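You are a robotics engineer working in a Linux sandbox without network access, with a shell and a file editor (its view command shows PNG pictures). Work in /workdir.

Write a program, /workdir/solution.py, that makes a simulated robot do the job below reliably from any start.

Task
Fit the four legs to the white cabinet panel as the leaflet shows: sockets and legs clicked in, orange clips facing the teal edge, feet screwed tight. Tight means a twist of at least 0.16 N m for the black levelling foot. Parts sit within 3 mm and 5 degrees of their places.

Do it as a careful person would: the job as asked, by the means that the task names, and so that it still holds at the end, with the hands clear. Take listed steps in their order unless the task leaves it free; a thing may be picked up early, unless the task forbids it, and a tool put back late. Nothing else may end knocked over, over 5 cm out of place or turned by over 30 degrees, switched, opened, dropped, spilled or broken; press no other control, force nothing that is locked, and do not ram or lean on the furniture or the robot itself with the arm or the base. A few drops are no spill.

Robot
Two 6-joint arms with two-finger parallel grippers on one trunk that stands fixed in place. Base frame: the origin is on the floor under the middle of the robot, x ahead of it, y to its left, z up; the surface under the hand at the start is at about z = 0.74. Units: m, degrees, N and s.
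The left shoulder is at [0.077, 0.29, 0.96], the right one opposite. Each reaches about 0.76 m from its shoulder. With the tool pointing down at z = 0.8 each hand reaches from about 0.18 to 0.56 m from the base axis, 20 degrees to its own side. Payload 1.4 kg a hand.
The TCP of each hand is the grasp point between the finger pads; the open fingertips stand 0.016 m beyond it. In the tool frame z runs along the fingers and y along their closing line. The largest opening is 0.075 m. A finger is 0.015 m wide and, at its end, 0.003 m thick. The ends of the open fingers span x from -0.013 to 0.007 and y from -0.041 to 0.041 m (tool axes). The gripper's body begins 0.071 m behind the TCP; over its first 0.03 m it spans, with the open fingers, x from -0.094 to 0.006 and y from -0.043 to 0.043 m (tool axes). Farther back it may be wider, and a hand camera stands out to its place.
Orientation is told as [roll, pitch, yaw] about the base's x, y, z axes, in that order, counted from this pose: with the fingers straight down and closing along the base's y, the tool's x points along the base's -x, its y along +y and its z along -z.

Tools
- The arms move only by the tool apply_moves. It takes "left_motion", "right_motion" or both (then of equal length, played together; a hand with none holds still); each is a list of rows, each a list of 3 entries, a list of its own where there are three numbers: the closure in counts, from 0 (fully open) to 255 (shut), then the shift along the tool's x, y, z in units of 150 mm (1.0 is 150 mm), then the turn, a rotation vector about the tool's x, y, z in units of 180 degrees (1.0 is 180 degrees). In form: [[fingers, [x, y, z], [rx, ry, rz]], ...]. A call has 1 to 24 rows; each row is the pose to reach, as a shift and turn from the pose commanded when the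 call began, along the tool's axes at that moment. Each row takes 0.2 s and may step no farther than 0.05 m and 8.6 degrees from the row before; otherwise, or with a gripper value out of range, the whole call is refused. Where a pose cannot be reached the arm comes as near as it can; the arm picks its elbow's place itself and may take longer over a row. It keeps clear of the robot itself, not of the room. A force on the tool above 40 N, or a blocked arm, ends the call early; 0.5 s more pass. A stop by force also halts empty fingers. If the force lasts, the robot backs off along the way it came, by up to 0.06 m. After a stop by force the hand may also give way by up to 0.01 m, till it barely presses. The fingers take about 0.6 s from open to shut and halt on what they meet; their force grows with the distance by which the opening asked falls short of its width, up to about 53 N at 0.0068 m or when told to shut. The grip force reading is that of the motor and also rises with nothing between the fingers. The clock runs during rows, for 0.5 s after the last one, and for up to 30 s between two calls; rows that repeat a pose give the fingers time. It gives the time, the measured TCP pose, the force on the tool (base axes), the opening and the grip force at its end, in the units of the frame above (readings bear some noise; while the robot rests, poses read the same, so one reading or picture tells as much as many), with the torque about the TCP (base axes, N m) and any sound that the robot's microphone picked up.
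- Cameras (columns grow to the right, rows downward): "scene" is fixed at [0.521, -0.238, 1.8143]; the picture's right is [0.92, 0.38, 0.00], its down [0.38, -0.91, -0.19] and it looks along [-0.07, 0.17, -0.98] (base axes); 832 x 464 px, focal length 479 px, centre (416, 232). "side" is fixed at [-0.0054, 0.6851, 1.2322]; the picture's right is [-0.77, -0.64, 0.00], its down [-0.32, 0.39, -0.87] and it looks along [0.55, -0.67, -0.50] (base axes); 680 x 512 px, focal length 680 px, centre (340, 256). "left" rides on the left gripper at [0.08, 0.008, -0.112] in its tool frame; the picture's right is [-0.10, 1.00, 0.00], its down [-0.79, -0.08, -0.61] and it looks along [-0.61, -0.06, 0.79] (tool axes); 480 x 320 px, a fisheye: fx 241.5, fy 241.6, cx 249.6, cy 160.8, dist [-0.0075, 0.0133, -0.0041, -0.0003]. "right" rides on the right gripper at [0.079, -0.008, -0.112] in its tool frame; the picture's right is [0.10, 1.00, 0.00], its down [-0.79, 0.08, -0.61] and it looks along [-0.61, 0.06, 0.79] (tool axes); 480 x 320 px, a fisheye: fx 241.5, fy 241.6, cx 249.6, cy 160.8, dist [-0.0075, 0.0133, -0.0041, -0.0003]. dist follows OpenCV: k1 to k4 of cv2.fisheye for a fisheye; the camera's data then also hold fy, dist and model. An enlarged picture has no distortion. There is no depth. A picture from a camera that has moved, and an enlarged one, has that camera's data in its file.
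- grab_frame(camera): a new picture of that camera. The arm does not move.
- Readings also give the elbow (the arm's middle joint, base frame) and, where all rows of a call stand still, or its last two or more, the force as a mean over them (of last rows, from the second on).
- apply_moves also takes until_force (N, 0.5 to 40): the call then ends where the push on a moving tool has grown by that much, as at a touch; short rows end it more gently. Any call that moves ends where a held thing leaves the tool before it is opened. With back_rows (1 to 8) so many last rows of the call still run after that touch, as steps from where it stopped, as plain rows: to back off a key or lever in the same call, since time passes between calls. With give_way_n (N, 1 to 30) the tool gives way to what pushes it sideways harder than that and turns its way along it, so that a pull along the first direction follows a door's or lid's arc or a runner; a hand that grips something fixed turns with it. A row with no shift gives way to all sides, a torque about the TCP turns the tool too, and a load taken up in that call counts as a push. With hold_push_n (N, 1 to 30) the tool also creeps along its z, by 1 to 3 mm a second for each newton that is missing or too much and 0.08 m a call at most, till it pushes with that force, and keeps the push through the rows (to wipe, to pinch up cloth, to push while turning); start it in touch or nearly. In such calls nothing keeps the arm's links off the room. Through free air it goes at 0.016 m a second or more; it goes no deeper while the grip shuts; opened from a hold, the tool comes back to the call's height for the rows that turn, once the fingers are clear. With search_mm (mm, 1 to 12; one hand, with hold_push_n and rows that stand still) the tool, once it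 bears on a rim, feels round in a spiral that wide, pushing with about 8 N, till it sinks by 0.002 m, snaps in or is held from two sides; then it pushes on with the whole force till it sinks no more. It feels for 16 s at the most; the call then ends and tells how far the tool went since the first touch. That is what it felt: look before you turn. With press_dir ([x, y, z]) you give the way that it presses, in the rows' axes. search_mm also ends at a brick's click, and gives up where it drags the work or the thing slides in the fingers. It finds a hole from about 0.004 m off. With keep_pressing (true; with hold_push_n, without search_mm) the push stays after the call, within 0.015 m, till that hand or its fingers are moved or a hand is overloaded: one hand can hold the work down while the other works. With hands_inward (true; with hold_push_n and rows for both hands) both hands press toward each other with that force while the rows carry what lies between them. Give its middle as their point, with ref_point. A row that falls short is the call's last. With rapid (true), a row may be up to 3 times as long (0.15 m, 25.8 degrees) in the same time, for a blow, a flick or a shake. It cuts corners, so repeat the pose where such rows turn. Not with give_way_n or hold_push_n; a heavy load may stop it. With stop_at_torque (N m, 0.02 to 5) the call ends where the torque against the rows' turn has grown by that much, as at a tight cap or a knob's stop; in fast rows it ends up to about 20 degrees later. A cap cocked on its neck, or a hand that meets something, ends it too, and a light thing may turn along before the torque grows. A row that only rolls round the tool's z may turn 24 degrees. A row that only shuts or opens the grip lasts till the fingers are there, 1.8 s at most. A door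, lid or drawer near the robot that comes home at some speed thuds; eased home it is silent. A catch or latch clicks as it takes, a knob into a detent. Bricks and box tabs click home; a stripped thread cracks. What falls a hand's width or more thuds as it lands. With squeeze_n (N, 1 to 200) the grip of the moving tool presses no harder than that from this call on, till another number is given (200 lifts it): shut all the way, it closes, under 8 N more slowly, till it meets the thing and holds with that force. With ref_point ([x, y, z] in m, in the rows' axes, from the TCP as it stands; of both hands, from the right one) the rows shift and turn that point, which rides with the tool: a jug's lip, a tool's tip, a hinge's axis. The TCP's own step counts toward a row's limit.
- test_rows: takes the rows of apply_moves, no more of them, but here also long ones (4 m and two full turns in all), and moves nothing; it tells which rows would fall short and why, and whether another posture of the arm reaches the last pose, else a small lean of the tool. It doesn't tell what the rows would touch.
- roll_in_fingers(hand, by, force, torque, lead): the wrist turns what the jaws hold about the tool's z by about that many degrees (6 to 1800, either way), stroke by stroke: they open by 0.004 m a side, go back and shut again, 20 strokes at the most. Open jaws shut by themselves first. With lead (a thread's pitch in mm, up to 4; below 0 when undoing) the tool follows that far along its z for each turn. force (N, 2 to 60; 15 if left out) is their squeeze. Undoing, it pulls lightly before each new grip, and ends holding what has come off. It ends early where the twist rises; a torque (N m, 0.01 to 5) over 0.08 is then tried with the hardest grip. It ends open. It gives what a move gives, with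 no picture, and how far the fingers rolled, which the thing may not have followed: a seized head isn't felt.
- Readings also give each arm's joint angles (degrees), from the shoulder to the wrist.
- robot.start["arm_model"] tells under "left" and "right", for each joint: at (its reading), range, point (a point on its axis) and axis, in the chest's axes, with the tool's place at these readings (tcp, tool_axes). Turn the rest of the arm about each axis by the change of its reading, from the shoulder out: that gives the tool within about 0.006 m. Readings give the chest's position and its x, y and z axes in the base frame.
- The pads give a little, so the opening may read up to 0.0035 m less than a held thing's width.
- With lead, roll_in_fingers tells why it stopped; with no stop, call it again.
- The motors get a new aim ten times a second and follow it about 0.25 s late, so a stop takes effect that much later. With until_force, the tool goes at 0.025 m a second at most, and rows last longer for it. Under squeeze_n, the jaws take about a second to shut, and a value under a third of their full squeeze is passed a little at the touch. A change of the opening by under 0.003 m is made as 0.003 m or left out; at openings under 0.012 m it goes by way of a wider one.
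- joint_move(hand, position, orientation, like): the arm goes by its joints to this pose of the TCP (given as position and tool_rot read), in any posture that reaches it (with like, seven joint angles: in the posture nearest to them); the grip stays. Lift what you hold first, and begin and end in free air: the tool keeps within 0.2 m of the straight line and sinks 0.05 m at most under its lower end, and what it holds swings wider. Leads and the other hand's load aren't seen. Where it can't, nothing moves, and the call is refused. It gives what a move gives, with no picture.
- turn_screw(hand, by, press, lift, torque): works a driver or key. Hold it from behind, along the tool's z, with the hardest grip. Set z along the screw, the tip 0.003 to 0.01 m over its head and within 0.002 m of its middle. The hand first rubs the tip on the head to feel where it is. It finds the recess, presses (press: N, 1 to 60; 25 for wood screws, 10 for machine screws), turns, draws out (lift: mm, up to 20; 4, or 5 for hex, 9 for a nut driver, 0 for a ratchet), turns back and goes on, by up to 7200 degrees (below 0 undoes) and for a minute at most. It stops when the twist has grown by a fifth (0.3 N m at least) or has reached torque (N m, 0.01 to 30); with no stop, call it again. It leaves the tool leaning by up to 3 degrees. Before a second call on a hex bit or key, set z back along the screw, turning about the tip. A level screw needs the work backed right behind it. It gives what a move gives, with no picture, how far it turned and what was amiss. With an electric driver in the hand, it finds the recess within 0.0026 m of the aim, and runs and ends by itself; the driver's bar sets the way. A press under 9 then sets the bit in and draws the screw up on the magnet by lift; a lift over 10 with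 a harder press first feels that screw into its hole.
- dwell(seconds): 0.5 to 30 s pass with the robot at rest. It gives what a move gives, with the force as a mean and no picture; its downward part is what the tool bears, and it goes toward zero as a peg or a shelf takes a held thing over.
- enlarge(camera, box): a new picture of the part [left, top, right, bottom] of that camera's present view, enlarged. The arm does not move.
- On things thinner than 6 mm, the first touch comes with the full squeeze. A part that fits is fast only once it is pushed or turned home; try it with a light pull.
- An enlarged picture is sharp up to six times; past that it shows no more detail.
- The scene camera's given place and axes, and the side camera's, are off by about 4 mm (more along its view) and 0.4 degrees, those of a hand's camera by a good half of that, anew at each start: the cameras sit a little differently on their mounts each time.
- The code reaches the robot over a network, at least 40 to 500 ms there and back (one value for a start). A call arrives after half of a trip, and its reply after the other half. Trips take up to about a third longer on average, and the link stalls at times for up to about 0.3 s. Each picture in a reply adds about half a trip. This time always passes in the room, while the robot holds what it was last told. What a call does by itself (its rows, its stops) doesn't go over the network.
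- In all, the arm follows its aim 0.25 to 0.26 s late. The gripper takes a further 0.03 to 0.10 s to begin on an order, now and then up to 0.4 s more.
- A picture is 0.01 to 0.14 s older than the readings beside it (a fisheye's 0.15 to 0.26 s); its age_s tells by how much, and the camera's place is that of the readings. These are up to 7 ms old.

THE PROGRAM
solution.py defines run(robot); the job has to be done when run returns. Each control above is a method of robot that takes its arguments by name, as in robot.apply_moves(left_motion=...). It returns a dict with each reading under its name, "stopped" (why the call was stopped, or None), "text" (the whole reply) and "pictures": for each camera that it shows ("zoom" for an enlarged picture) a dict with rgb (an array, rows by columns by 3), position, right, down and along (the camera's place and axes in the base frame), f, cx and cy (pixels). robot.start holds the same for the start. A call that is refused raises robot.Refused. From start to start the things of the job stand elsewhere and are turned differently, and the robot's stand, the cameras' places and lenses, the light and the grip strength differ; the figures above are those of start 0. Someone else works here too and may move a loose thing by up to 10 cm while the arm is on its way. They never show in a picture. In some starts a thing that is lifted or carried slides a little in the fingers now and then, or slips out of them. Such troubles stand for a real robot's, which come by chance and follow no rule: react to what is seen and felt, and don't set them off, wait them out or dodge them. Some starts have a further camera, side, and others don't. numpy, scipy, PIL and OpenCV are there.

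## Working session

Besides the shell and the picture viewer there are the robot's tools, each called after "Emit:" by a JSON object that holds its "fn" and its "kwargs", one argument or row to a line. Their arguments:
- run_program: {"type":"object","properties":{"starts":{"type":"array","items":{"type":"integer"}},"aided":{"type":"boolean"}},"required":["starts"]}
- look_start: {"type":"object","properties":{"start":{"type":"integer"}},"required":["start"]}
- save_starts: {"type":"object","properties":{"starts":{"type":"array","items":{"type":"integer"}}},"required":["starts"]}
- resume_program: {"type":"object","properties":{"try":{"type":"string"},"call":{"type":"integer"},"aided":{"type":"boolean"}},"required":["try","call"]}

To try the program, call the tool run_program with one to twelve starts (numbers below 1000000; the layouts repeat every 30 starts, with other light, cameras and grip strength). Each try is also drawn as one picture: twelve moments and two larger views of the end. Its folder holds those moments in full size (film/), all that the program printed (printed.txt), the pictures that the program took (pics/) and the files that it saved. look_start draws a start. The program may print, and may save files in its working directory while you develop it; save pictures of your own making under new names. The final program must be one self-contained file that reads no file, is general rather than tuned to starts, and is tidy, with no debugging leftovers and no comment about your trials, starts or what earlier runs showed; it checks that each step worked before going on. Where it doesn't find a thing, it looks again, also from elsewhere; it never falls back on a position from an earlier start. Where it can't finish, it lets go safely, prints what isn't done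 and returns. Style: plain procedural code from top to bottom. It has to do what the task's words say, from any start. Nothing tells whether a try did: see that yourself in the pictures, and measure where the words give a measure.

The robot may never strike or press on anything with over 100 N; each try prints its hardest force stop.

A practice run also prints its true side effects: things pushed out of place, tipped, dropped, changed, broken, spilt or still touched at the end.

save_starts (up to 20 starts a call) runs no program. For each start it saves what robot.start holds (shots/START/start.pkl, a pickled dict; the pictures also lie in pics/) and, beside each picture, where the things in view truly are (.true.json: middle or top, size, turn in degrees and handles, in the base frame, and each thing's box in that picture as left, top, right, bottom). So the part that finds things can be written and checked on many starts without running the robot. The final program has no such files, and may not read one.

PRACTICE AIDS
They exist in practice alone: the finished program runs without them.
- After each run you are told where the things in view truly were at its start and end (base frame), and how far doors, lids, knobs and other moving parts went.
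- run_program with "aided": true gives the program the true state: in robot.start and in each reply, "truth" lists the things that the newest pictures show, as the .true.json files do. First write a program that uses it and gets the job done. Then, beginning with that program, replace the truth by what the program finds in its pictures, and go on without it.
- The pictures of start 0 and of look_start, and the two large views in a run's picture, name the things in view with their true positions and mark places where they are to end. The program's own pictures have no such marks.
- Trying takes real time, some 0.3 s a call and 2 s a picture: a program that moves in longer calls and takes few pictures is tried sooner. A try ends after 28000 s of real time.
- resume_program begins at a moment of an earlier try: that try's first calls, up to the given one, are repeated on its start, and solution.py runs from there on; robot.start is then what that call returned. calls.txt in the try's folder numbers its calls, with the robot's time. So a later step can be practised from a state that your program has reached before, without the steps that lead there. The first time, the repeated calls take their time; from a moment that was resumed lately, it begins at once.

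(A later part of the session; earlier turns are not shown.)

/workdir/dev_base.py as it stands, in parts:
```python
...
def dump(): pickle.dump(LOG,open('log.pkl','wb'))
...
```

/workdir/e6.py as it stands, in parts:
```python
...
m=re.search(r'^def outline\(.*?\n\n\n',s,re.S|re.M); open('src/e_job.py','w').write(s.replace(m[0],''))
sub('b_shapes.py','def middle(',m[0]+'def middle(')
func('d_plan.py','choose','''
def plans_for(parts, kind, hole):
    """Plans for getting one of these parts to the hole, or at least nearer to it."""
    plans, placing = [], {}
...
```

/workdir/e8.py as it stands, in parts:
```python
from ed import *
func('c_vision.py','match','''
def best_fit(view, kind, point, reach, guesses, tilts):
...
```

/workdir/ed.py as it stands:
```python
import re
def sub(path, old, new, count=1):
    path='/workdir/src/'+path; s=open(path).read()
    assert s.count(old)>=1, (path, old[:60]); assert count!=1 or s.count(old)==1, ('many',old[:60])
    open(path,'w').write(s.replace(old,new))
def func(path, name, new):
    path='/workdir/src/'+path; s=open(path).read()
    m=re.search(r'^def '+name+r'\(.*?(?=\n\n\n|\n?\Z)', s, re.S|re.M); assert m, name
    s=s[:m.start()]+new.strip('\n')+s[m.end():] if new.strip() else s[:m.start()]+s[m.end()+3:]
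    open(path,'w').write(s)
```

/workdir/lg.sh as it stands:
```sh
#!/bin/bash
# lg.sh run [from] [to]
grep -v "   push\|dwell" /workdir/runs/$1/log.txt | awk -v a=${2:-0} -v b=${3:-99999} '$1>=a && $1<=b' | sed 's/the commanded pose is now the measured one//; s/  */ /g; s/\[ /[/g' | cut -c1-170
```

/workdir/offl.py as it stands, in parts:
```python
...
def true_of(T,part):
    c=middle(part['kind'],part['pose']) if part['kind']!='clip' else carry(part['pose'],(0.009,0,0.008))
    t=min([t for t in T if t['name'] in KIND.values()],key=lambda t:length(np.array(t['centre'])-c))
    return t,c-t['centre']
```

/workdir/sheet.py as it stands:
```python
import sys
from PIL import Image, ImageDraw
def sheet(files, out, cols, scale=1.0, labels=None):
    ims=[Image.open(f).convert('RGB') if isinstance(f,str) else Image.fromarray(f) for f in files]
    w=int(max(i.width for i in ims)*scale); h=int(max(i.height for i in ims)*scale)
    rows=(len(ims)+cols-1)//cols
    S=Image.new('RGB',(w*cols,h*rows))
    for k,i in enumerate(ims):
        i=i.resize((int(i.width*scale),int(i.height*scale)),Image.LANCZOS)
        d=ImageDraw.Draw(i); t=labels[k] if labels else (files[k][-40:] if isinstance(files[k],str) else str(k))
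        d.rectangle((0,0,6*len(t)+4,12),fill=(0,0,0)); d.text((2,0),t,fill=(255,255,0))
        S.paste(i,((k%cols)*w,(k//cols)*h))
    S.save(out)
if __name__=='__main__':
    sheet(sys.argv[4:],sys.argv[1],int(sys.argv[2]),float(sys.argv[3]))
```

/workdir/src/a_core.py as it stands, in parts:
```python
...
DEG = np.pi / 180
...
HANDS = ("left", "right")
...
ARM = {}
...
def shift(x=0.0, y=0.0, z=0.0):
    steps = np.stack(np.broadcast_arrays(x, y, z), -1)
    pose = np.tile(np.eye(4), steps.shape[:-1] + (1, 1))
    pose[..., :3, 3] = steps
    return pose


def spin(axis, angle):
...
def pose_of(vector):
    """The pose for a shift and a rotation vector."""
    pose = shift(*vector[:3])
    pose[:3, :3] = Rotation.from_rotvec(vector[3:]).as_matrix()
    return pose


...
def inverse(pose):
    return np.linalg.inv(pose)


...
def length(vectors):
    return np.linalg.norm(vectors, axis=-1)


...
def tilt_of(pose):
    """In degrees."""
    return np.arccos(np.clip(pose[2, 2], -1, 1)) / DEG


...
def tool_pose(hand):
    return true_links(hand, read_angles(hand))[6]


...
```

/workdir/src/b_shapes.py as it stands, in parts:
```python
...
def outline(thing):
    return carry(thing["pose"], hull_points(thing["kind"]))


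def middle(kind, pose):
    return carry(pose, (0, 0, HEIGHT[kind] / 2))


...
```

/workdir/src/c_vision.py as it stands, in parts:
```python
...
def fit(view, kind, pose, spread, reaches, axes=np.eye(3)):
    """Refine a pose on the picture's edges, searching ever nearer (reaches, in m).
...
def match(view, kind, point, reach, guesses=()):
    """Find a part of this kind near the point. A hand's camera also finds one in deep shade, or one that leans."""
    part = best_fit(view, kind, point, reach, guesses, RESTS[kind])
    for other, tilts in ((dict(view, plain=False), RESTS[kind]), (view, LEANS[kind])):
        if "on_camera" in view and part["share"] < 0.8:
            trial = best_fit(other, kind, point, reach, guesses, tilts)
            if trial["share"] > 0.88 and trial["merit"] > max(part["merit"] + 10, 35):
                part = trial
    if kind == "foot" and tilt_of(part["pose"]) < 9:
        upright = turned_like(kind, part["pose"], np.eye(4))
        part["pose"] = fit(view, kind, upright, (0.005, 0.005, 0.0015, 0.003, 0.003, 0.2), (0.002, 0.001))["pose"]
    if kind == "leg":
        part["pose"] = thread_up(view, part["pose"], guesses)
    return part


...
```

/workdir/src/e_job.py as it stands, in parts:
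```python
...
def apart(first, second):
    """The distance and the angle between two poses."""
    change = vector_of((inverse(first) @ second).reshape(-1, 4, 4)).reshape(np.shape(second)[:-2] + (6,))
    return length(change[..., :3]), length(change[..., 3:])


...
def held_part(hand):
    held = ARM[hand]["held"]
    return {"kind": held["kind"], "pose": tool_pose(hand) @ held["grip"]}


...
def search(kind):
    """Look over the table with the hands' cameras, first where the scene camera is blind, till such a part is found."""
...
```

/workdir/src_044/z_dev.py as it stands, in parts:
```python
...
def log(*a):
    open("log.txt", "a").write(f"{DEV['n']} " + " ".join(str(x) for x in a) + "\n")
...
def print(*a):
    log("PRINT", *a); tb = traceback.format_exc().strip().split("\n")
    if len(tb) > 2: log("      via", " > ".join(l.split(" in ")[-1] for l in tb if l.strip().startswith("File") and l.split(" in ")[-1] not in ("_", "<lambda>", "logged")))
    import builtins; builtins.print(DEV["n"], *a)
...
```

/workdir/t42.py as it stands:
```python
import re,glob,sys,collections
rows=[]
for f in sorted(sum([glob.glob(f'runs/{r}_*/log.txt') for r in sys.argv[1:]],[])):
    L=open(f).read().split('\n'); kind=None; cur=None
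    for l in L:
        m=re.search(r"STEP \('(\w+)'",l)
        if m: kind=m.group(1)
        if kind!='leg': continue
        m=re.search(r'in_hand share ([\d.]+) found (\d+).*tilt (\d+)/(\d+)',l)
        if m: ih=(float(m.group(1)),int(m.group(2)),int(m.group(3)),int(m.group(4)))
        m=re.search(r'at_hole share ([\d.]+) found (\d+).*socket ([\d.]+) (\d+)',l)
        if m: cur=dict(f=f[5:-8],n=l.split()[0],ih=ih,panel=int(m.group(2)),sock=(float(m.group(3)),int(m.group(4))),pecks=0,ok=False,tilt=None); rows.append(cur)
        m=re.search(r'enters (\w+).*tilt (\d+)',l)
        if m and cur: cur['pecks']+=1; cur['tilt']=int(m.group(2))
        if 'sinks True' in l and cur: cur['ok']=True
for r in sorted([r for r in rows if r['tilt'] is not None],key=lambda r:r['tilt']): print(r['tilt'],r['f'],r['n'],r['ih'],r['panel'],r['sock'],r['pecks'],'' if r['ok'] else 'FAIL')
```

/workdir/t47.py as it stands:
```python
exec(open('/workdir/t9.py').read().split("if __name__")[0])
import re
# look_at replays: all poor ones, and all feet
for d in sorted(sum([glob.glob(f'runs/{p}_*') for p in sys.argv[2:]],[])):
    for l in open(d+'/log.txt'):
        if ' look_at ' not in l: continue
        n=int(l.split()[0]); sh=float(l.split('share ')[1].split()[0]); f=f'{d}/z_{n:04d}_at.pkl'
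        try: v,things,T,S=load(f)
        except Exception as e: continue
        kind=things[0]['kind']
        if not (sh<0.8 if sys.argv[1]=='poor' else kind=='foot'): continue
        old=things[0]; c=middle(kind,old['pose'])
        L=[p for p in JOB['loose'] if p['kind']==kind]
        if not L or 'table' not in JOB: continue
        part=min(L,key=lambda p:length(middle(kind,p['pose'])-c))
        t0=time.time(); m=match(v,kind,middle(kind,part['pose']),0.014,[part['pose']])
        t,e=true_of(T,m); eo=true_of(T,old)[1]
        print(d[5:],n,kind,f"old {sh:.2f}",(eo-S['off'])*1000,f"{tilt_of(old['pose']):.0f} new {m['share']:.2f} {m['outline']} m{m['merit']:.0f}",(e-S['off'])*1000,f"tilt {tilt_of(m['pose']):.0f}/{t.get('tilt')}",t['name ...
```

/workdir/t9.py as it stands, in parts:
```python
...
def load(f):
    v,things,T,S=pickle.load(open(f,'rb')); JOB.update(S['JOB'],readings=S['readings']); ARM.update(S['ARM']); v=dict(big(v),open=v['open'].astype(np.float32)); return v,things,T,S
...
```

View /workdir/v/a.png

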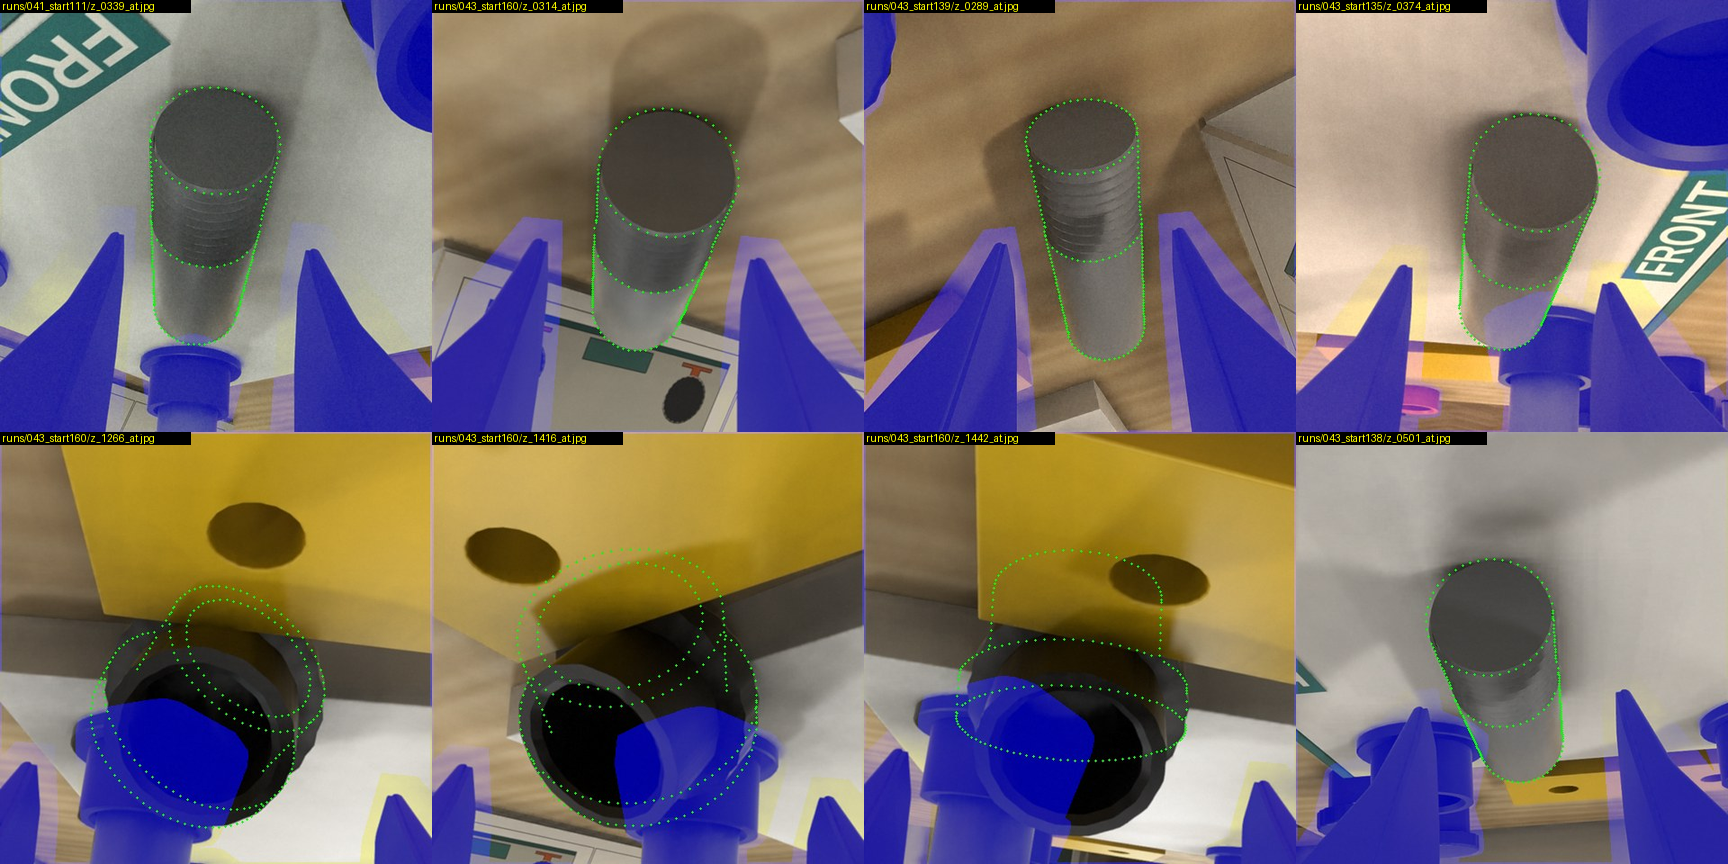

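```bash
cd /workdir; cat > e9.py <<'EOF'
from ed import *
sub('c_vision.py','''            if trial["share"] > 0.88 and trial["merit"] > max(part["merit"] + 10, 35):
                part = trial
''','''            agrees = length(outline(trial).mean(0) - outline(part).mean(0)) < 0.004
            if trial["merit"] > max(part["merit"] + 10, 30) and trial["share"] > (0.7 if agrees else 0.88):
                part = trial
''')
EOF
python e9.py; timeout 570 python t47.py poor 041 043 044 | grep -v "041_start130 ... foot\|041_start157 [123]"; python t47.py foot 043 | cut -c1-120
```

```text
041_start111 226 leg old 0.79 [-0.7 -0.2  0.8] 90 new 0.79 139 m46 [-1.1  0.1  0.8] tilt 90/90 leg 0s
041_start111 339 leg old 0.51 [-0.6 -1.5  0.8] 89 new 0.51 144 m8 [-0.6 -1.5  0.8] tilt 89/90 leg 0s
041_start111 348 leg old 0.72 [-2.2 -1.   0.8] 89 new 0.82 135 m46 [-2.6 -1.4  1. ] tilt 89/90 leg 0s
041_start128 403 leg old 0.73 [ 4.2  3.6 -0.8] 89 new 0.82 157 m54 [ 4.   3.1 -0.3] tilt 88/90 leg 0s
041_start128 466 leg old 0.79 [-2.4  0.4  2. ] 89 new 0.80 64 m24 [-2.8  0.4  2. ] tilt 89/90 leg 0s
041_start128 623 foot old 0.73 [0.  1.2 2.2] 2 new 0.91 128 m67 [-1.7  3.5  3.1] tilt 0/0 foot 0s
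041_start130 318 leg old 0.70 [ 0.4 -1.8 -0.6] 90 new 0.78 154 m49 [ 0.2 -1.4 -0.1] tilt 90/90 leg 0s
041_start130 333 leg old 0.79 [ 2.3 -0.9 -0.1] 90 new 0.82 40 m18 [ 0.5 -3.1  0.2] tilt 91/90 leg 0s
041_start131 230 leg old 0.78 [-2.2  4.4  0.9] 90 new 0.90 91 m37 [-2.1  5.2  1.1] tilt 90/90 leg 0s
041_start131 310 leg old 0.78 [-1.  -0.9  1.1] 90 new 0.78 106 m33 [-0.8 -1.   1.1] tilt 90/90 leg 0s
041_start131 520 leg old 0.70 [-1.3 -1.3  0.1] 89 new 0.77 142 m39 [-1.7 -0.9  0.6] tilt 89/90 leg 0s
041_start131 615 leg old 0.65 [-1.7 -0.5 -0.2] 88 new 0.65 142 m25 [-1.7 -0.5 -0.2] tilt 88/90 leg 0s
041_start131 717 clip old 0.79 [ 0.9 -1.9 -0.9] 1 new 0.79 157 m63 [ 0.9 -1.9 -1. ] tilt 1/0 clip 1s
041_start131 743 clip old 0.77 [ 1.6 -1.2 -1.1] 1 new 0.78 159 m64 [ 1.8 -1.2 -1.2] tilt 1/0 clip 1s
041_start132 190 leg old 0.66 [ 3.6  0.8 -0.4] 89 new 0.85 152 m50 [ 3.6  0.4 -0.2] tilt 89/90 leg 0s
041_start157 426 leg old 0.68 [-1.5  2.   0.1] 88 new 0.68 39 m8 [-1.5  2.   0.1] tilt 88/90 leg 0s
041_start157 437 leg old 0.77 [-0.5  5.9  0.3] 88 new 0.70 80 m19 [-0.4 12.8  0.4] tilt 88/90 leg 0s
043_start133 316 leg old 0.79 [1.8 1.9 0.3] 89 new 0.88 152 m57 [2.2 1.5 0.5] tilt 89/90 leg 0s
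043_start135 314 leg old 0.76 [-1.6 -0.5  0. ] 89 new 0.77 126 m39 [-1.4 -0.6 -0. ] tilt 89/90 leg 0s
043_start135 374 leg old 0.64 [-0.2 -0.9  0.1] 90 new 0.64 119 m19 [-0.2 -2.5  0.5] tilt 89/90 leg 0s
043_start136 281 leg old 0.79 [-2.3 -3.3  0.4] 89 new 0.79 122 m41 [-2.5 -3.5  0.5] tilt 89/90 leg 0s
043_start136 346 leg old 0.72 [ 0.8  0.3 -0.4] 89 new 0.73 118 m27 [ 0.8  0.4 -0.3] tilt 89/90 leg 0s
043_start136 546 foot old 0.79 [-3.6 -2.4  2.7] 1 new 0.80 130 m50 [-3.2 -1.7  2.4] tilt 0/0 foot 0s
043_start138 378 leg old 0.76 [ 1.2  0.3 -0.8] 91 new 0.92 151 m68 [ 1.2  0.5 -0.5] tilt 90/90 leg 0s
043_start138 481 leg old 0.76 [-5.3 -3.8  2.4] 93 new 0.83 150 m50 [-5.9 -3.8  2.6] tilt 93/90 leg 0s
043_start138 501 leg old 0.65 [ 0.7 -1.1 -0.3] 90 new 0.78 127 m35 [ 0.7 -1.7 -0.4] tilt 89/90 leg 0s
043_start138 544 leg old 0.75 [ 2.9 -0.7 -2.2] 89 new 0.89 134 m51 [ 1.7 -0.3 -0.4] tilt 91/90 leg 0s
043_start139 289 leg old 0.64 [-0.4  2.  -0.2] 89 new 0.82 155 m49 [-0.2  2.9  0.8] tilt 88/90 leg 0s
043_start140 200 leg old 0.79 [ 0.2  0.2 -1.3] 1 new 0.79 155 m48 [ 0.2  0.2 -1.2] tilt 1/0 leg 0s
043_start140 343 leg old 0.79 [-5.6  0.8  0.7] 89 new 0.79 141 m40 [-5.9  1.2  0.9] tilt 89/90 leg 0s
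043_start160 314 leg old 0.53 [-0.5 -1.8  1.5] 90 new 0.80 152 m52 [-1.  -2.4  1.7] tilt 90/90 leg 0s
043_start160 325 leg old 0.56 [-1.1 -2.1  0.9] 90 new 0.77 152 m47 [-1.6 -2.8  1.3] tilt 89/90 leg 0s
043_start160 1266 foot old 0.51 [-1.   3.  -4.6] 72 new 0.51 97 m-4 [-1.   3.  -4.6] tilt 72/137 foot 1s
043_start160 1416 foot old 0.50 [-13.8 -15.8  -0.3] 74 new 0.50 97 m-4 [-13.8 -15.8  -0.3] tilt 74/137 foot 1s
043_start160 1442 foot old 0.25 [  2.9  -2.2 -13.2] 6 new 0.25 96 m-22 [  2.4  -5.3 -12.6] tilt 0/137 foot 1s
043_start187 351 leg old 0.72 [-2.  -2.7 -1.1] 90 new 0.93 156 m68 [-0.5 -1.9  1.1] tilt 91/90 leg 0s
044_start187 204 leg old 0.52 [-6.2  1.1  2.7] 89 new 0.95 155 m73 [-3.2  0.9  2.4] tilt 91/90 leg 0s
044_start187 218 leg old 0.00 [  0.6 -35.1  34.1] 3 new 0.00 1 m-0 [  0.6 -35.1  34.1] tilt 3/90 leg 0s
043_start133 487 foot old 0.95 [-1.7 -2.1  1.4] 1 new 0.94 128 m68 [-1.9 -1.2  1. ] tilt 0/0 foot 0s
043_start133 647 foot old 0.91 [ 0.7 -0.   0.4] 2 new 0.90 125 m55 [ 0.8  0.7 -0.2] tilt 0/0 foot 0s
043_start133 783 foot old 1.00 [-0.5 -1.1 -0.2] 1 new 1.00 102 m55 [-0.7 -1.1 -0.2] tilt 0/0 foot 0s
043_start133 910 foot old 0.97 [-3.1 -1.4  0.5] 1 new 0.97 124 m64 [-2.9 -0.7 -0.1] tilt 0/0 foot 0s
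043_start135 496 foot old 1.00 [-1.2  2.3  1.8] 2 new 1.00 122 m66 [-1.4  1.8  1.2] tilt 0/0 foot 0s
043_start135 634 foot old 1.00 [0.3 0.7 1.5] 2 new 1.00 118 m71 [0.4 0.5 1.1] tilt 0/0 foot 0s
043_start135 760 foot old 1.00 [-0.2 -1.4 -0.5] 2 new 1.00 104 m58 [ 0.1 -1.3 -0.9] tilt 0/0 foot 0s
043_start135 891 foot old 1.00 [-2.5  0.7  2.3] 1 new 0.99 122 m66 [-2.3  0.4  2. ] tilt 0/0 foot 0s
043_start136 546 foot old 0.79 [-3.6 -2.4  2.7] 1 new 0.80 130 m50 [-3.2 -1.7  2.4] tilt 0/0 foot 0s
043_start136 698 foot old 0.99 [-0.4 -0.3  1. ] 2 new 0.98 123 m64 [0.2 0.1 0.4] tilt 0/0 foot 0s
043_start136 839 foot old 0.99 [-0.4 -0.8  0.8] 1 new 1.00 111 m64 [-0.4 -0.9  0.6] tilt 0/0 foot 0s
043_start136 969 foot old 1.00 [1.1 0.4 0.5] 2 new 1.00 105 m58 [1.  0.7 0.1] tilt 0/0 foot 0s
043_start138 673 foot old 0.99 [ 0.3 -1.2  0.7] 2 new 0.98 124 m66 [ 1.1 -1.2  0.2] tilt 0/0 foot 0s
043_start138 838 foot old 1.00 [-0.2 -1.1  0.9] 1 new 1.00 87 m44 [-0.  -1.1  1. ] tilt 0/0 foot 0s
043_start138 992 foot old 0.98 [ 0.6 -1.7 -0.4] 1 new 0.97 102 m50 [ 0.5 -1.7 -0.2] tilt 0/0 foot 0s
043_start138 1104 foot old 1.00 [-0.5 -1.7  1.2] 2 new 1.00 105 m59 [-0.4 -1.6  1.1] tilt 0/0 foot 0s
043_start139 461 foot old 0.99 [-0.1 -1.9 -1.8] 2 new 1.00 96 m48 [-0.4 -1.6 -1.7] tilt 0/0 foot 0s
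043_start139 589 foot old 1.00 [3.3 0.6 0.4] 2 new 1.00 104 m58 [3.4 0.7 0.2] tilt 0/0 foot 0s
043_start139 709 foot old 0.98 [-2.3  1.3 -0.2] 2 new 0.98 105 m57 [-2.3  1.4 -0.4] tilt 0/0 foot 0s
043_start139 835 foot old 0.98 [ 3.3 -1.  -0.6] 2 new 0.98 107 m59 [ 3.3 -0.8 -1. ] tilt 0/0 foot 0s
043_start140 482 foot old 0.97 [-0.8 -1.6  1.1] 1 new 0.97 126 m72 [-0.9 -1.   0.6] tilt 0/0 foot 0s
043_start140 632 foot old 1.00 [-1.2  0.4  0.4] 4 new 1.00 93 m46 [-2.2  0.1  1.4] tilt 0/0 foot 0s
043_start140 764 foot old 0.99 [-0.5 -0.8 -0. ] 2 new 0.99 107 m58 [-0.4 -0.8 -0.2] tilt 0/0 foot 0s
043_start140 894 foot old 1.00 [-0.9 -0.5  1.3] 1 new 0.99 123 m72 [-0.5 -0.8  0.8] tilt 0/0 foot 0s
043_start160 712 foot old 1.00 [-0.1 -0.4 -0.7] 2 new 1.00 101 m50 [ 0.1  0.  -0.4] tilt 0/0 foot 0s
043_start160 839 foot old 0.93 [ 0.4 -0.1 -0.5] 1 new 0.93 101 m47 [ 0.2  0.1 -0.2] tilt 0/0 foot 0s
043_start160 950 foot old 0.99 [ 0.9 -0.8  0.3] 1 new 0.99 105 m58 [ 0.9 -0.8  0.2] tilt 0/0 foot 0s
043_start160 1064 foot old 0.84 [-1.7  0.1 -1.2] 5 new 0.82 104 m39 [-1.8 -0.1 -0.7] tilt 0/0 foot 0s
043_start160 1266 foot old 0.51 [-1.   3.  -4.6] 72 new 0.51 97 m-4 [-1.   3.  -4.6] tilt 72/137 foot 1s
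043_start160 1416 foot old 0.50 [-13.8 -15.8  -0.3] 74 new 0.50 97 m-4 [-13.8 -15.8  -0.3] tilt 74/137 foot 1s
043_start160 1442 foot old 0.25 [  2.9  -2.2 -13.2] 6 new 0.25 96 m-22 [  2.4  -5.3 -12.6] tilt 0/137 foot 1s
```

```bash
cd /workdir; ./lg.sh 043_start133 310 365; echo; ./lg.sh 043_start138 325 385; echo; ./lg.sh 043_start160 470 600 | awk 'NR<=40'
```

```text
313 survey ccffffl panel [531.3 -144.2] 175.3 off [-4.7 -5.9 0. ]
313 STEP ('leg', 3) t 589
313 plan right 3.9 [707.8 -466.2 755.2] tilt 88 
316 look_at share 0.79 found 153 moved [1.2 2.1 1.2] 1deg err[1.8 1.9 0.3] tilt 89/90
324 shut 0.0306 tilt 38
327 in_hand share 0.87 found 37 moved [0.5 0.1 8.2] [-0.3 8.1 -0.3] err[6.4 3. -5.6] tilt 81/89
330 in_hand share 0.86 found 36 moved [-1.8 0.9 -0. ] [0.5 0.1 0.5] err[3.8 -6.4 -0.6] tilt 1/9
331 at_hole share 1.00 found 27 moved [1.4 -0.2 -0.1] [0. -0. 0.2] | socket 0.40 46 top [1.2 -0.3 0.1] tilt 0.5
331 PRINT Setback: the socket does not stand in its place.
331 via persist > fit_part > insert > look_at_hole > see_fitted
334 in_hand share 0.97 found 58 moved [-2.6 0.8 -2.5] [-0. -5.9 -0. ] err[-0.4 2. 1. ] tilt 95/95
346 survey ccffffl panel [531.3 -144.2] 175.3 off [-4.7 -5.9 0. ]
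346 STEP ('leg', 3) t 646
346 plan right 1.0 [355.6 81.1 754.8] tilt 89 
349 look_at share 0.95 found 122 moved [-2.1 -0.8 1.3] 1deg err[-2.8 -0.8 0.1] tilt 90/90
352 shut 0.031 tilt 38
355 in_hand share 0.94 found 64 moved [-1.7 0.6 2.2] [1.1 0.2 1.4] err[-0.5 1.7 0.4] tilt 89/89
358 in_hand share 0.97 found 67 moved [-1.9 -2. 1.3] [-0.2 -0.7 -0.4] err[1.6 0.5 -2.7] tilt 2/1
359 at_hole share 1.00 found 29 moved [0.7 -0.1 -0. ] [-0. -0. 0.1] | socket 1.00 38 top [-0.4 0.7 0.1] tilt 1.1
365 enters True [0.3 -0.6 -4.7] tilt 53

328 enters True [-2.2 0.2 -8.1] tilt 75
331 sinks False [1.2 -0.5 20.1]
337 in_hand share 0.98 found 58 moved [-3.3 1.6 0.6] [-0.2 -0.9 -0.8] err[9.4 -3.4 -3.6] tilt 1/0
338 at_hole share 1.00 found 14 moved [0.3 -0.1 0. ] [-0. 0. 0.2] | socket 0.67 3 top [0.1 0. -0.1] tilt 0.2
344 enters True [-0.8 -0.5 -10.2] tilt 76
346 sinks True [-0.7 1.5 11.9]
356 at_hole share 1.00 found 65 moved [0.4 -1.2 -0.3] [-0.2 -0.1 -0.1] | leg 0.19 95 top [1.6 -0.6 -2. ] tilt 1.8
356 PRINT Setback: the leg does not stand in its place.
356 via persist > fit_part > click_leg > look_at_hole > see_fitted
364 survey ccffffllll panel [501.9 78.1] -179.7 off [-3.1 8.1 0. ]
364 STEP ('leg', 1) t 631
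367 at_hole share 1.00 found 67 moved [0.3 -1.2 -0.4] [-0.2 -0.1 -0.1] | leg 0.17 97 top [1. -0.1 -1.1] tilt 1.2
367 PRINT Setback: the leg does not stand in its place.
367 via persist > fit_part > click_leg > look_at_hole > see_fitted
375 survey ccffffllll panel [501.9 78.1] -179.7 off [-3.1 8.1 0. ]
375 STEP ('leg', 1) t 651
375 plan left 1.4 [338.6 -13.9 755.7] tilt 90 
378 look_at share 0.76 found 151 moved [-0.6 1.3 -0.5] 1deg err[1.2 0.3 -0.8] tilt 91/90
381 shut 0.0311 tilt 16
384 in_hand share 0.96 found 97 moved [-0.1 0. -3.3] [-0.1 -0.2 0.4] err[-0.2 -1.1 1.1] tilt 90/89

473 enters True [3. -0.8 -4. ] tilt 42
476 sinks False [7.5 -4.5 15.8]
479 in_hand share 0.88 found 34 moved [-0.2 -0.1 0.3] [-0.2 -0. -0.2] err[-1.5 1.5 12.2] tilt 0/10
480 at_hole share 1.00 found 25 moved [0.1 -1.8 0.1] [-0. -0. -0.2] | socket 1.00 24 top [-0.3 -0.3 -0. ] tilt 0.5
492 enters False [-2.6 4.9 0.7] tilt 42
503 enters False [0.7 3.9 1.4] tilt 42
510 enters False [-0.8 2.2 1.4] tilt 42
518 enters False [1.3 2.2 0.6] tilt 42
528 enters False [0. 3.1 1.7] tilt 42
536 enters False [-0.5 0.5 0.1] tilt 42
546 enters False [2.5 1.7 0.1] tilt 42
554 enters False [-1.3 0.2 0.3] tilt 42
562 enters False [2.2 -1.1 -1.1] tilt 42
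570 enters False [1.1 2. 0.8] tilt 42
578 enters False [-0.5 -2.3 -1.4] tilt 42
579 PRINT Setback: the leg does not go in.
579 via persist > fit_part > insert
582 in_hand share 0.85 found 34 moved [-1.1 -0.1 0.9] [0.2 -0. 0.2] err[-11.1 0.6 -2.4] tilt 90/99
599 survey ccffffl panel [402.7 -46.8] -177.5 off [3.7 -0.9 0. ]
599 STEP ('leg', 3) t 1216
599 plan left 0.9 [414.4 -40. 773.2] tilt 92 
```

```bash
cd /workdir; ./lg.sh 043_start138 300 331; python sheet.py v/a.png 4 0.9 runs/043_start133/z_0330_hand.jpg runs/043_start133/z_0331_hole.jpg runs/043_start138/z_0337_hand.jpg runs/043_start138/z_0338_hole.jpg runs/043_start138/z_0356_hole.jpg runs/043_start160/z_0479_hand.jpg runs/043_start160/z_0480_hole.jpg runs/043_start160/z_0582_hand.jpg; ./lg.sh 043_start160 420 476; python t42.py 041 043
```

```text
304 enters True [-0.8 -0.7 -8.1] tilt 75
307 sinks False [-1.3 3. 18.1]
315 enters True [-0.4 1.3 -7.5] tilt 75
318 sinks False [1.8 1.4 27.1]
328 enters True [-2.2 0.2 -8.1] tilt 75
331 sinks False [1.2 -0.5 20.1]
426 enters False [0.7 2.5 2.1] tilt 42
436 enters False [1.1 1.3 -0.6] tilt 42
446 enters False [2. 2.5 1.5] tilt 42
454 enters False [-0.4 1. -0.8] tilt 42
464 enters False [4.3 -0. -1.6] tilt 42
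473 enters True [3. -0.8 -4. ] tilt 42
476 sinks False [7.5 -4.5 15.8]
22 043_start140 209 (0.94, 97, 1, 1) 76 (1.0, 80) 1 
37 041_start130 346 (0.0, 34, 1, 2) 49 (0.78, 9) 1 
37 041_start132 300 (1.0, 30, 0, 2) 32 (1.0, 19) 1 
38 041_start128 476 (1.0, 35, 1, 1) 46 (0.95, 22) 1 
38 041_start132 354 (0.0, 34, 0, 1) 38 (1.0, 12) 1 
39 041_start131 239 (1.0, 33, 1, 7) 22 (1.0, 25) 5 FAIL
39 041_start131 278 (0.97, 33, 0, 7) 32 (0.83, 23) 1 
39 041_start157 451 (0.99, 33, 1, 1) 29 (1.0, 25) 2 
42 043_start160 395 (0.85, 34, 0, 10) 45 (1.0, 1) 8 FAIL
42 043_start160 480 (0.88, 34, 0, 10) 25 (1.0, 24) 11 FAIL
43 043_start160 336 (0.88, 34, 1, 10) 31 (0.33, 30) 5 FAIL
45 041_start131 320 (0.8, 41, 1, 16) 9 (0.1, 42) 5 FAIL
45 041_start131 360 (0.82, 38, 1, 16) 19 (0.13, 43) 8 FAIL
46 041_start131 420 (0.85, 38, 1, 16) 18 (0.08, 41) 11 FAIL
52 043_start136 296 (0.98, 65, 0, 2) 1 (1.0, 32) 1 
52 043_start160 613 (1.0, 64, 7, 7) 1 (1.0, 29) 1 
53 041_start111 239 (0.99, 71, 1, 1) 21 (1.0, 40) 1 
53 043_start133 359 (0.97, 67, 2, 1) 29 (1.0, 38) 1 
53 043_start135 325 (0.99, 71, 1, 1) 13 (1.0, 32) 1 
53 043_start135 385 (0.97, 63, 1, 0) 17 (1.0, 39) 1 
53 043_start138 452 (0.88, 65, 1, 1) 1 (1.0, 41) 1 
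53 043_start138 513 (0.97, 65, 2, 2) 31 (1.0, 43) 1 
53 043_start139 359 (0.99, 78, 2, 2) 17 (1.0, 35) 1 
53 043_start160 232 (0.97, 73, 1, 1) 19 (1.0, 42) 1 
54 041_start111 197 (1.0, 68, 1, 1) 23 (1.0, 39) 1 
54 041_start111 360 (0.89, 72, 1, 1) 11 (1.0, 40) 1 
54 041_start132 203 (0.98, 66, 2, 1) 24 (1.0, 33) 1 
54 043_start133 289 (0.98, 66, 2, 2) 3 (1.0, 38) 1 
54 043_start136 358 (0.9, 67, 1, 1) 36 (1.0, 38) 1 
54 043_start138 574 (1.0, 64, 1, 1) 21 (1.0, 33) 1 
54 043_start139 212 (1.0, 68, 1, 1) 23 (1.0, 35) 1 
54 043_start140 354 (1.0, 63, 1, 1) 16 (1.0, 30) 1 
54 043_start187 380 (0.97, 65, 1, 1) 13 (1.0, 38) 1 
61 041_start130 250 (0.92, 65, 1, 1) 5 (1.0, 38) 1 
61 041_start131 529 (0.82, 64, 1, 1) 10 (1.0, 38) 1 
61 043_start133 248 (0.94, 76, 1, 1) 1 (1.0, 27) 1 
61 043_start140 251 (0.87, 61, 1, 0) 1 (1.0, 28) 1 
67 041_start111 279 (0.89, 64, 1, 1) 1 (1.0, 30) 1 
69 041_start128 417 (1.0, 65, 2, 2) 1 (0.3, 29) 1 
73 043_start136 218 (0.97, 98, 1, 1) 28 (0.96, 79) 3 
73 043_start138 388 (0.86, 97, 1, 0) 33 (0.96, 54) 1 
75 041_start130 208 (0.92, 99, 0, 1) 78 (0.91, 75) 1 
75 041_start157 268 (0.96, 104, 1, 1) 65 (0.97, 88) 1 
75 043_start138 199 (0.98, 56, 1, 0) 15 (0.67, 3) 5 FAIL
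75 043_start138 246 (0.97, 59, 2, 1) 15 (0.0, 1) 8 FAIL
75 043_start139 258 (0.94, 62, 1, 2) 1 (0.33, 3) 1 
76 041_start128 329 (0.92, 109, 0, 0) 83 (0.94, 84) 1 
76 041_start128 371 (0.91, 107, 1, 1) 71 (0.97, 90) 1 
76 041_start132 239 (0.82, 97, 1, 0) 41 (0.95, 85) 1 
76 043_start138 338 (0.98, 58, 1, 0) 14 (0.67, 3) 1 
76 043_start160 194 (0.92, 99, 0, 1) 65 (0.94, 85) 1 
76 043_start160 271 (0.93, 66, 1, 1) 1 (1.0, 13) 1 
76 043_start187 277 (0.92, 99, 0, 1) 73 (0.58, 83) 1 
76 043_start187 319 (0.91, 99, 1, 1) 74 (0.98, 81) 1 
77 041_start130 290 (0.95, 67, 2, 1) 1 (1.0, 12) 1 
77 041_start131 626 (0.78, 64, 1, 1) 1 (1.0, 2) 1 
77 041_start157 312 (0.95, 85, 1, 1) 69 (0.92, 75) 1 
77 043_start133 199 (0.9, 100, 1, 1) 73 (0.9, 81) 1 
77 043_start135 262 (0.88, 108, 2, 2) 34 (0.95, 96) 1 
77 043_start139 301 (0.98, 64, 2, 1) 1 (0.3, 28) 1 
77 043_start140 292 (0.94, 99, 1, 1) 55 (0.79, 87) 1 
78 043_start135 219 (0.89, 102, 4, 3) 28 (0.95, 71) 1 
85 041_start131 571 (0.91, 94, 1, 1) 123 (0.9, 72) 1 
85 043_start136 423 (0.92, 101, 1, 1) 74 (0.79, 52) 1 
```

View /workdir/v/a.png

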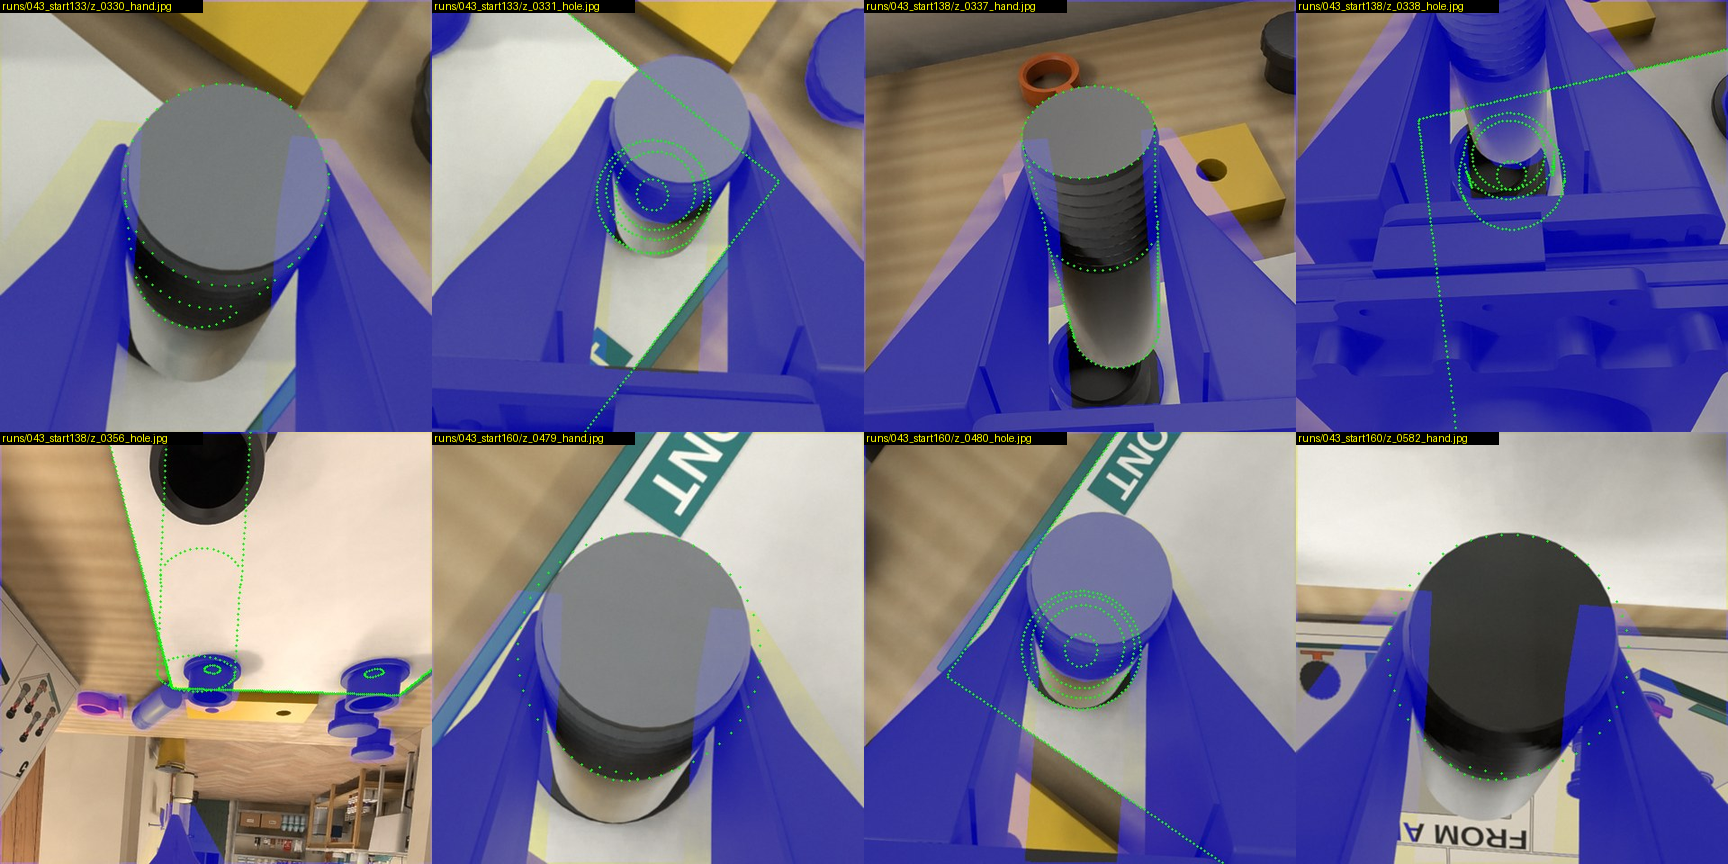

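```bash
cd /workdir; cat > t48.py <<'EOF'
# collect in-hand leg trials: all fits from all guesses, with their true swing errors
exec(open('/workdir/t9.py').read().split("if __name__")[0])
import re
out=[]
for d in sorted(sum([glob.glob(f'runs/{p}_*') for p in ('037','041','043')],[])):
    cur=False
    for l in open(d+'/log.txt'):
        if 'STEP' in l: cur="'leg'" in l
        if not cur or ' in_hand ' not in l or 'err' not in l: continue
        n=int(l.split()[0]); f=f'{d}/z_{n:04d}_hand.pkl'
        v,things,T,S=load(f); H=[h for h in HANDS if ARM[h]['held']]
        if not H: continue
        hand=H[0]; m=re.search(r'moved \[(.*?)\] \[(.*?)\]',l); mv,rot=(np.array(x.split(),float) for x in m.groups())
        tool=tool_pose(hand); R=tool[:3,:3]; now=held_part(hand)['pose']; c=middle('leg',now)
        prior=shift(*(c-R@mv/1000))@pose_of(np.r_[0,0,0,-R@rot*DEG])@shift(*-c)@now
        t,_=true_of(T,held_part(hand))
        if 'grey' not in t['name']: continue
        grip=inverse(tool)@prior
        spread = np.array([0.004, 0.001, 0.004, 0.02, 0.04, 0.02])
        guesses = [tool @ shift(x, 0, z) @ spin("y", swing * DEG) @ grip for swing in range(-24, 25, 6) for x, z in ((0, 0), (-0.007, 0), (0.007, 0), (0, -0.007), (0, 0.007))]
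        fits=[fit(v,'leg',g,spread,(0.004, 0.003, 0.002, 0.002, 0.001, 0.001),R) for g in guesses]
        out.append(dict(name=d[5:]+' %d'%n,file=f,prior=prior,tool=tool,fits=fits,true=t,off=S['off'],now=now))
pickle.dump(out,open('v/inhand.pkl','wb')); print(len(out))
EOF
timeout 575 python t48.py
```

```text
231
```

```bash
cd /workdir; cat > t49.py <<'EOF'
exec(open('/workdir/t9.py').read().split("if __name__")[0])
D=pickle.load(open('v/inhand.pkl','rb'))
def err(d,pose):
    t=d['true']; tilt=tilt_of(pose); tt=t['tilt']
    return abs(min(tilt,180-tilt)-min(tt,180-tt)) if tt>30 else abs(tilt-tt), length((middle('leg',pose)-t['centre']-d['off']))*1000
def base(d,f):
    return - apart(d['prior'], f["pose"])[1] / (60 * DEG) - length(middle('leg', f["pose"]) - middle('leg', d['prior'])) / 0.2
rules={'share':lambda d,f:f['share']+base(d,f),
 'share+o/200':lambda d,f:f['share']+base(d,f)+f['outline']/200,
 'share+o/120':lambda d,f:f['share']+base(d,f)+f['outline']/120,
 'share+so/200':lambda d,f:f['share']+base(d,f)+f['share']*f['outline']/200,
 'share+so/100':lambda d,f:f['share']+base(d,f)+f['share']*f['outline']/100,
 'share+m/100':lambda d,f:f['share']+base(d,f)+f['merit']/100,
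 'm/40':lambda d,f:base(d,f)+f['merit']/40,
 'm/25':lambda d,f:base(d,f)+f['merit']/25,}
for k,r in rules.items():
    bad=[]
    for d in D:
        f=max(d['fits'],key=lambda f:r(d,f)); pose=f['pose'] if f['share']>0.55 and f['outline']>25 else d['prior']
        e=err(d,pose)
        if e[0]>4.5: bad.append(f"{d['name'][4:]}:{e[0]:.0f}")
    print(k,len(bad),' '.join(bad).replace('start',''))
for nm in sys.argv[1:]:
    d=[d for d in D if d['name'].endswith(nm)][0]; print(d['name'],d['true']['tilt'],'prior',tilt_of(d['prior']))
    for f in sorted(d['fits'],key=lambda f:-f['merit'])[:12]: print('  ',f"{tilt_of(f['pose']):.0f} sh {f['share']:.2f} o {f['outline']} m {f['merit']:.0f} e {err(d,f['pose'])[1]:.0f} base {base(d,f):.2f}")
EOF
python t49.py "133 327" "160 479" "131 419"
```

```text
share 26 125 505:5 125 508:5 125 547:7 85 271:9 85 273:8 85 277:10 85 286:9 131 207:11 131 210:10 131 213:7 131 236:6 131 238:7 131 277:6 131 316:14 131 319:15 131 359:15 131 419:15 131 501:16 133 327:8 133 330:8 160 332:7 160 335:9 160 394:10 160 479:10 160 582:9 160 610:7
share+o/200 17 125 505:5 125 508:5 125 547:7 85 271:9 85 277:10 85 286:9 131 236:5 131 238:7 131 277:6 131 319:15 131 359:15 131 419:15 131 501:16 133 327:8 160 394:9 160 479:10 160 582:9
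share+o/120 16 125 505:5 125 508:5 125 547:7 77 415:6 85 277:10 85 286:9 131 236:5 131 238:7 131 277:6 131 319:15 131 359:15 131 419:15 131 501:16 160 394:9 160 479:10 160 582:9
share+so/200 21 125 505:5 125 508:5 125 547:7 85 271:9 85 277:10 85 286:9 131 236:6 131 238:7 131 277:6 131 316:14 131 319:15 131 359:15 131 419:15 131 501:16 133 327:8 136 215:5 160 332:7 160 394:9 160 479:10 160 582:9 160 610:7
share+so/100 20 125 505:5 125 508:5 125 547:7 77 415:6 85 271:9 85 277:10 85 286:9 131 236:12 131 238:7 131 277:6 131 316:14 131 319:15 131 359:15 131 419:15 131 501:16 133 327:8 136 215:5 160 332:7 160 394:9 160 582:9
share+m/100 15 85 271:9 85 277:10 85 286:9 131 236:6 131 277:6 131 316:14 131 319:15 131 359:15 131 419:15 131 501:16 133 327:10 160 332:7 160 394:9 160 582:9 160 610:7
m/40 10 85 271:9 85 277:10 85 286:9 131 277:6 131 316:13 131 319:13 131 359:15 131 419:15 131 501:16 160 394:9
m/25 14 127 227:5 77 415:6 85 223:6 85 271:9 85 277:10 85 286:9 128 475:5 131 316:14 131 319:13 131 359:15 131 419:15 131 501:16 133 327:10 160 394:9
043_start133 327 89 prior 88.60685979027254
   79 sh 0.91 o 34 m 17 e 9 base -0.19
   70 sh 0.91 o 36 m 15 e 22 base -0.42
   81 sh 0.90 o 36 m 14 e 9 base -0.17
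   80 sh 0.88 o 34 m 14 e 7 base -0.18
   90 sh 0.59 o 66 m 12 e 8 base -0.06
   78 sh 0.84 o 32 m 11 e 12 base -0.23
   78 sh 0.77 o 36 m 11 e 11 base -0.24
   90 sh 0.56 o 65 m 10 e 8 base -0.06
   89 sh 0.57 o 65 m 9 e 7 base -0.04
   66 sh 0.85 o 25 m 9 e 18 base -0.47
   71 sh 0.83 o 25 m 8 e 14 base -0.36
   89 sh 0.56 o 64 m 8 e 6 base -0.04
043_start160 479 10 prior 0.1405972370519084
   9 sh 1.00 o 40 m 25 e 5 base -0.19
   8 sh 0.92 o 37 m 18 e 7 base -0.16
   10 sh 0.72 o 54 m 17 e 9 base -0.18
   14 sh 0.71 o 68 m 15 e 5 base -0.27
   7 sh 0.81 o 37 m 14 e 10 base -0.15
   12 sh 0.72 o 65 m 13 e 8 base -0.22
   0 sh 0.88 o 33 m 12 e 12 base -0.01
   5 sh 0.85 o 33 m 11 e 18 base -0.13
   11 sh 0.88 o 26 m 10 e 17 base -0.24
   6 sh 0.81 o 26 m 8 e 15 base -0.12
   7 sh 0.81 o 26 m 8 e 14 base -0.14
   17 sh 0.77 o 30 m 8 e 22 base -0.36
041_start131 419 16 prior 0.893484259282413
   1 sh 0.85 o 38 m 17 e 10 base -0.00
   2 sh 0.76 o 44 m 14 e 11 base -0.06
   1 sh 0.80 o 36 m 14 e 11 base -0.03
   20 sh 0.88 o 33 m 13 e 26 base -0.43
   12 sh 0.86 o 30 m 11 e 20 base -0.25
   6 sh 0.76 o 37 m 11 e 15 base -0.14
   18 sh 0.87 o 29 m 11 e 24 base -0.37
   17 sh 0.85 o 30 m 11 e 25 base -0.37
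   7 sh 0.79 o 33 m 10 e 15 base -0.14
   4 sh 0.51 o 69 m 6 e 14 base -0.12
   6 sh 0.49 o 52 m 5 e 8 base -0.13
   4 sh 0.50 o 59 m 5 e 13 base -0.07
```

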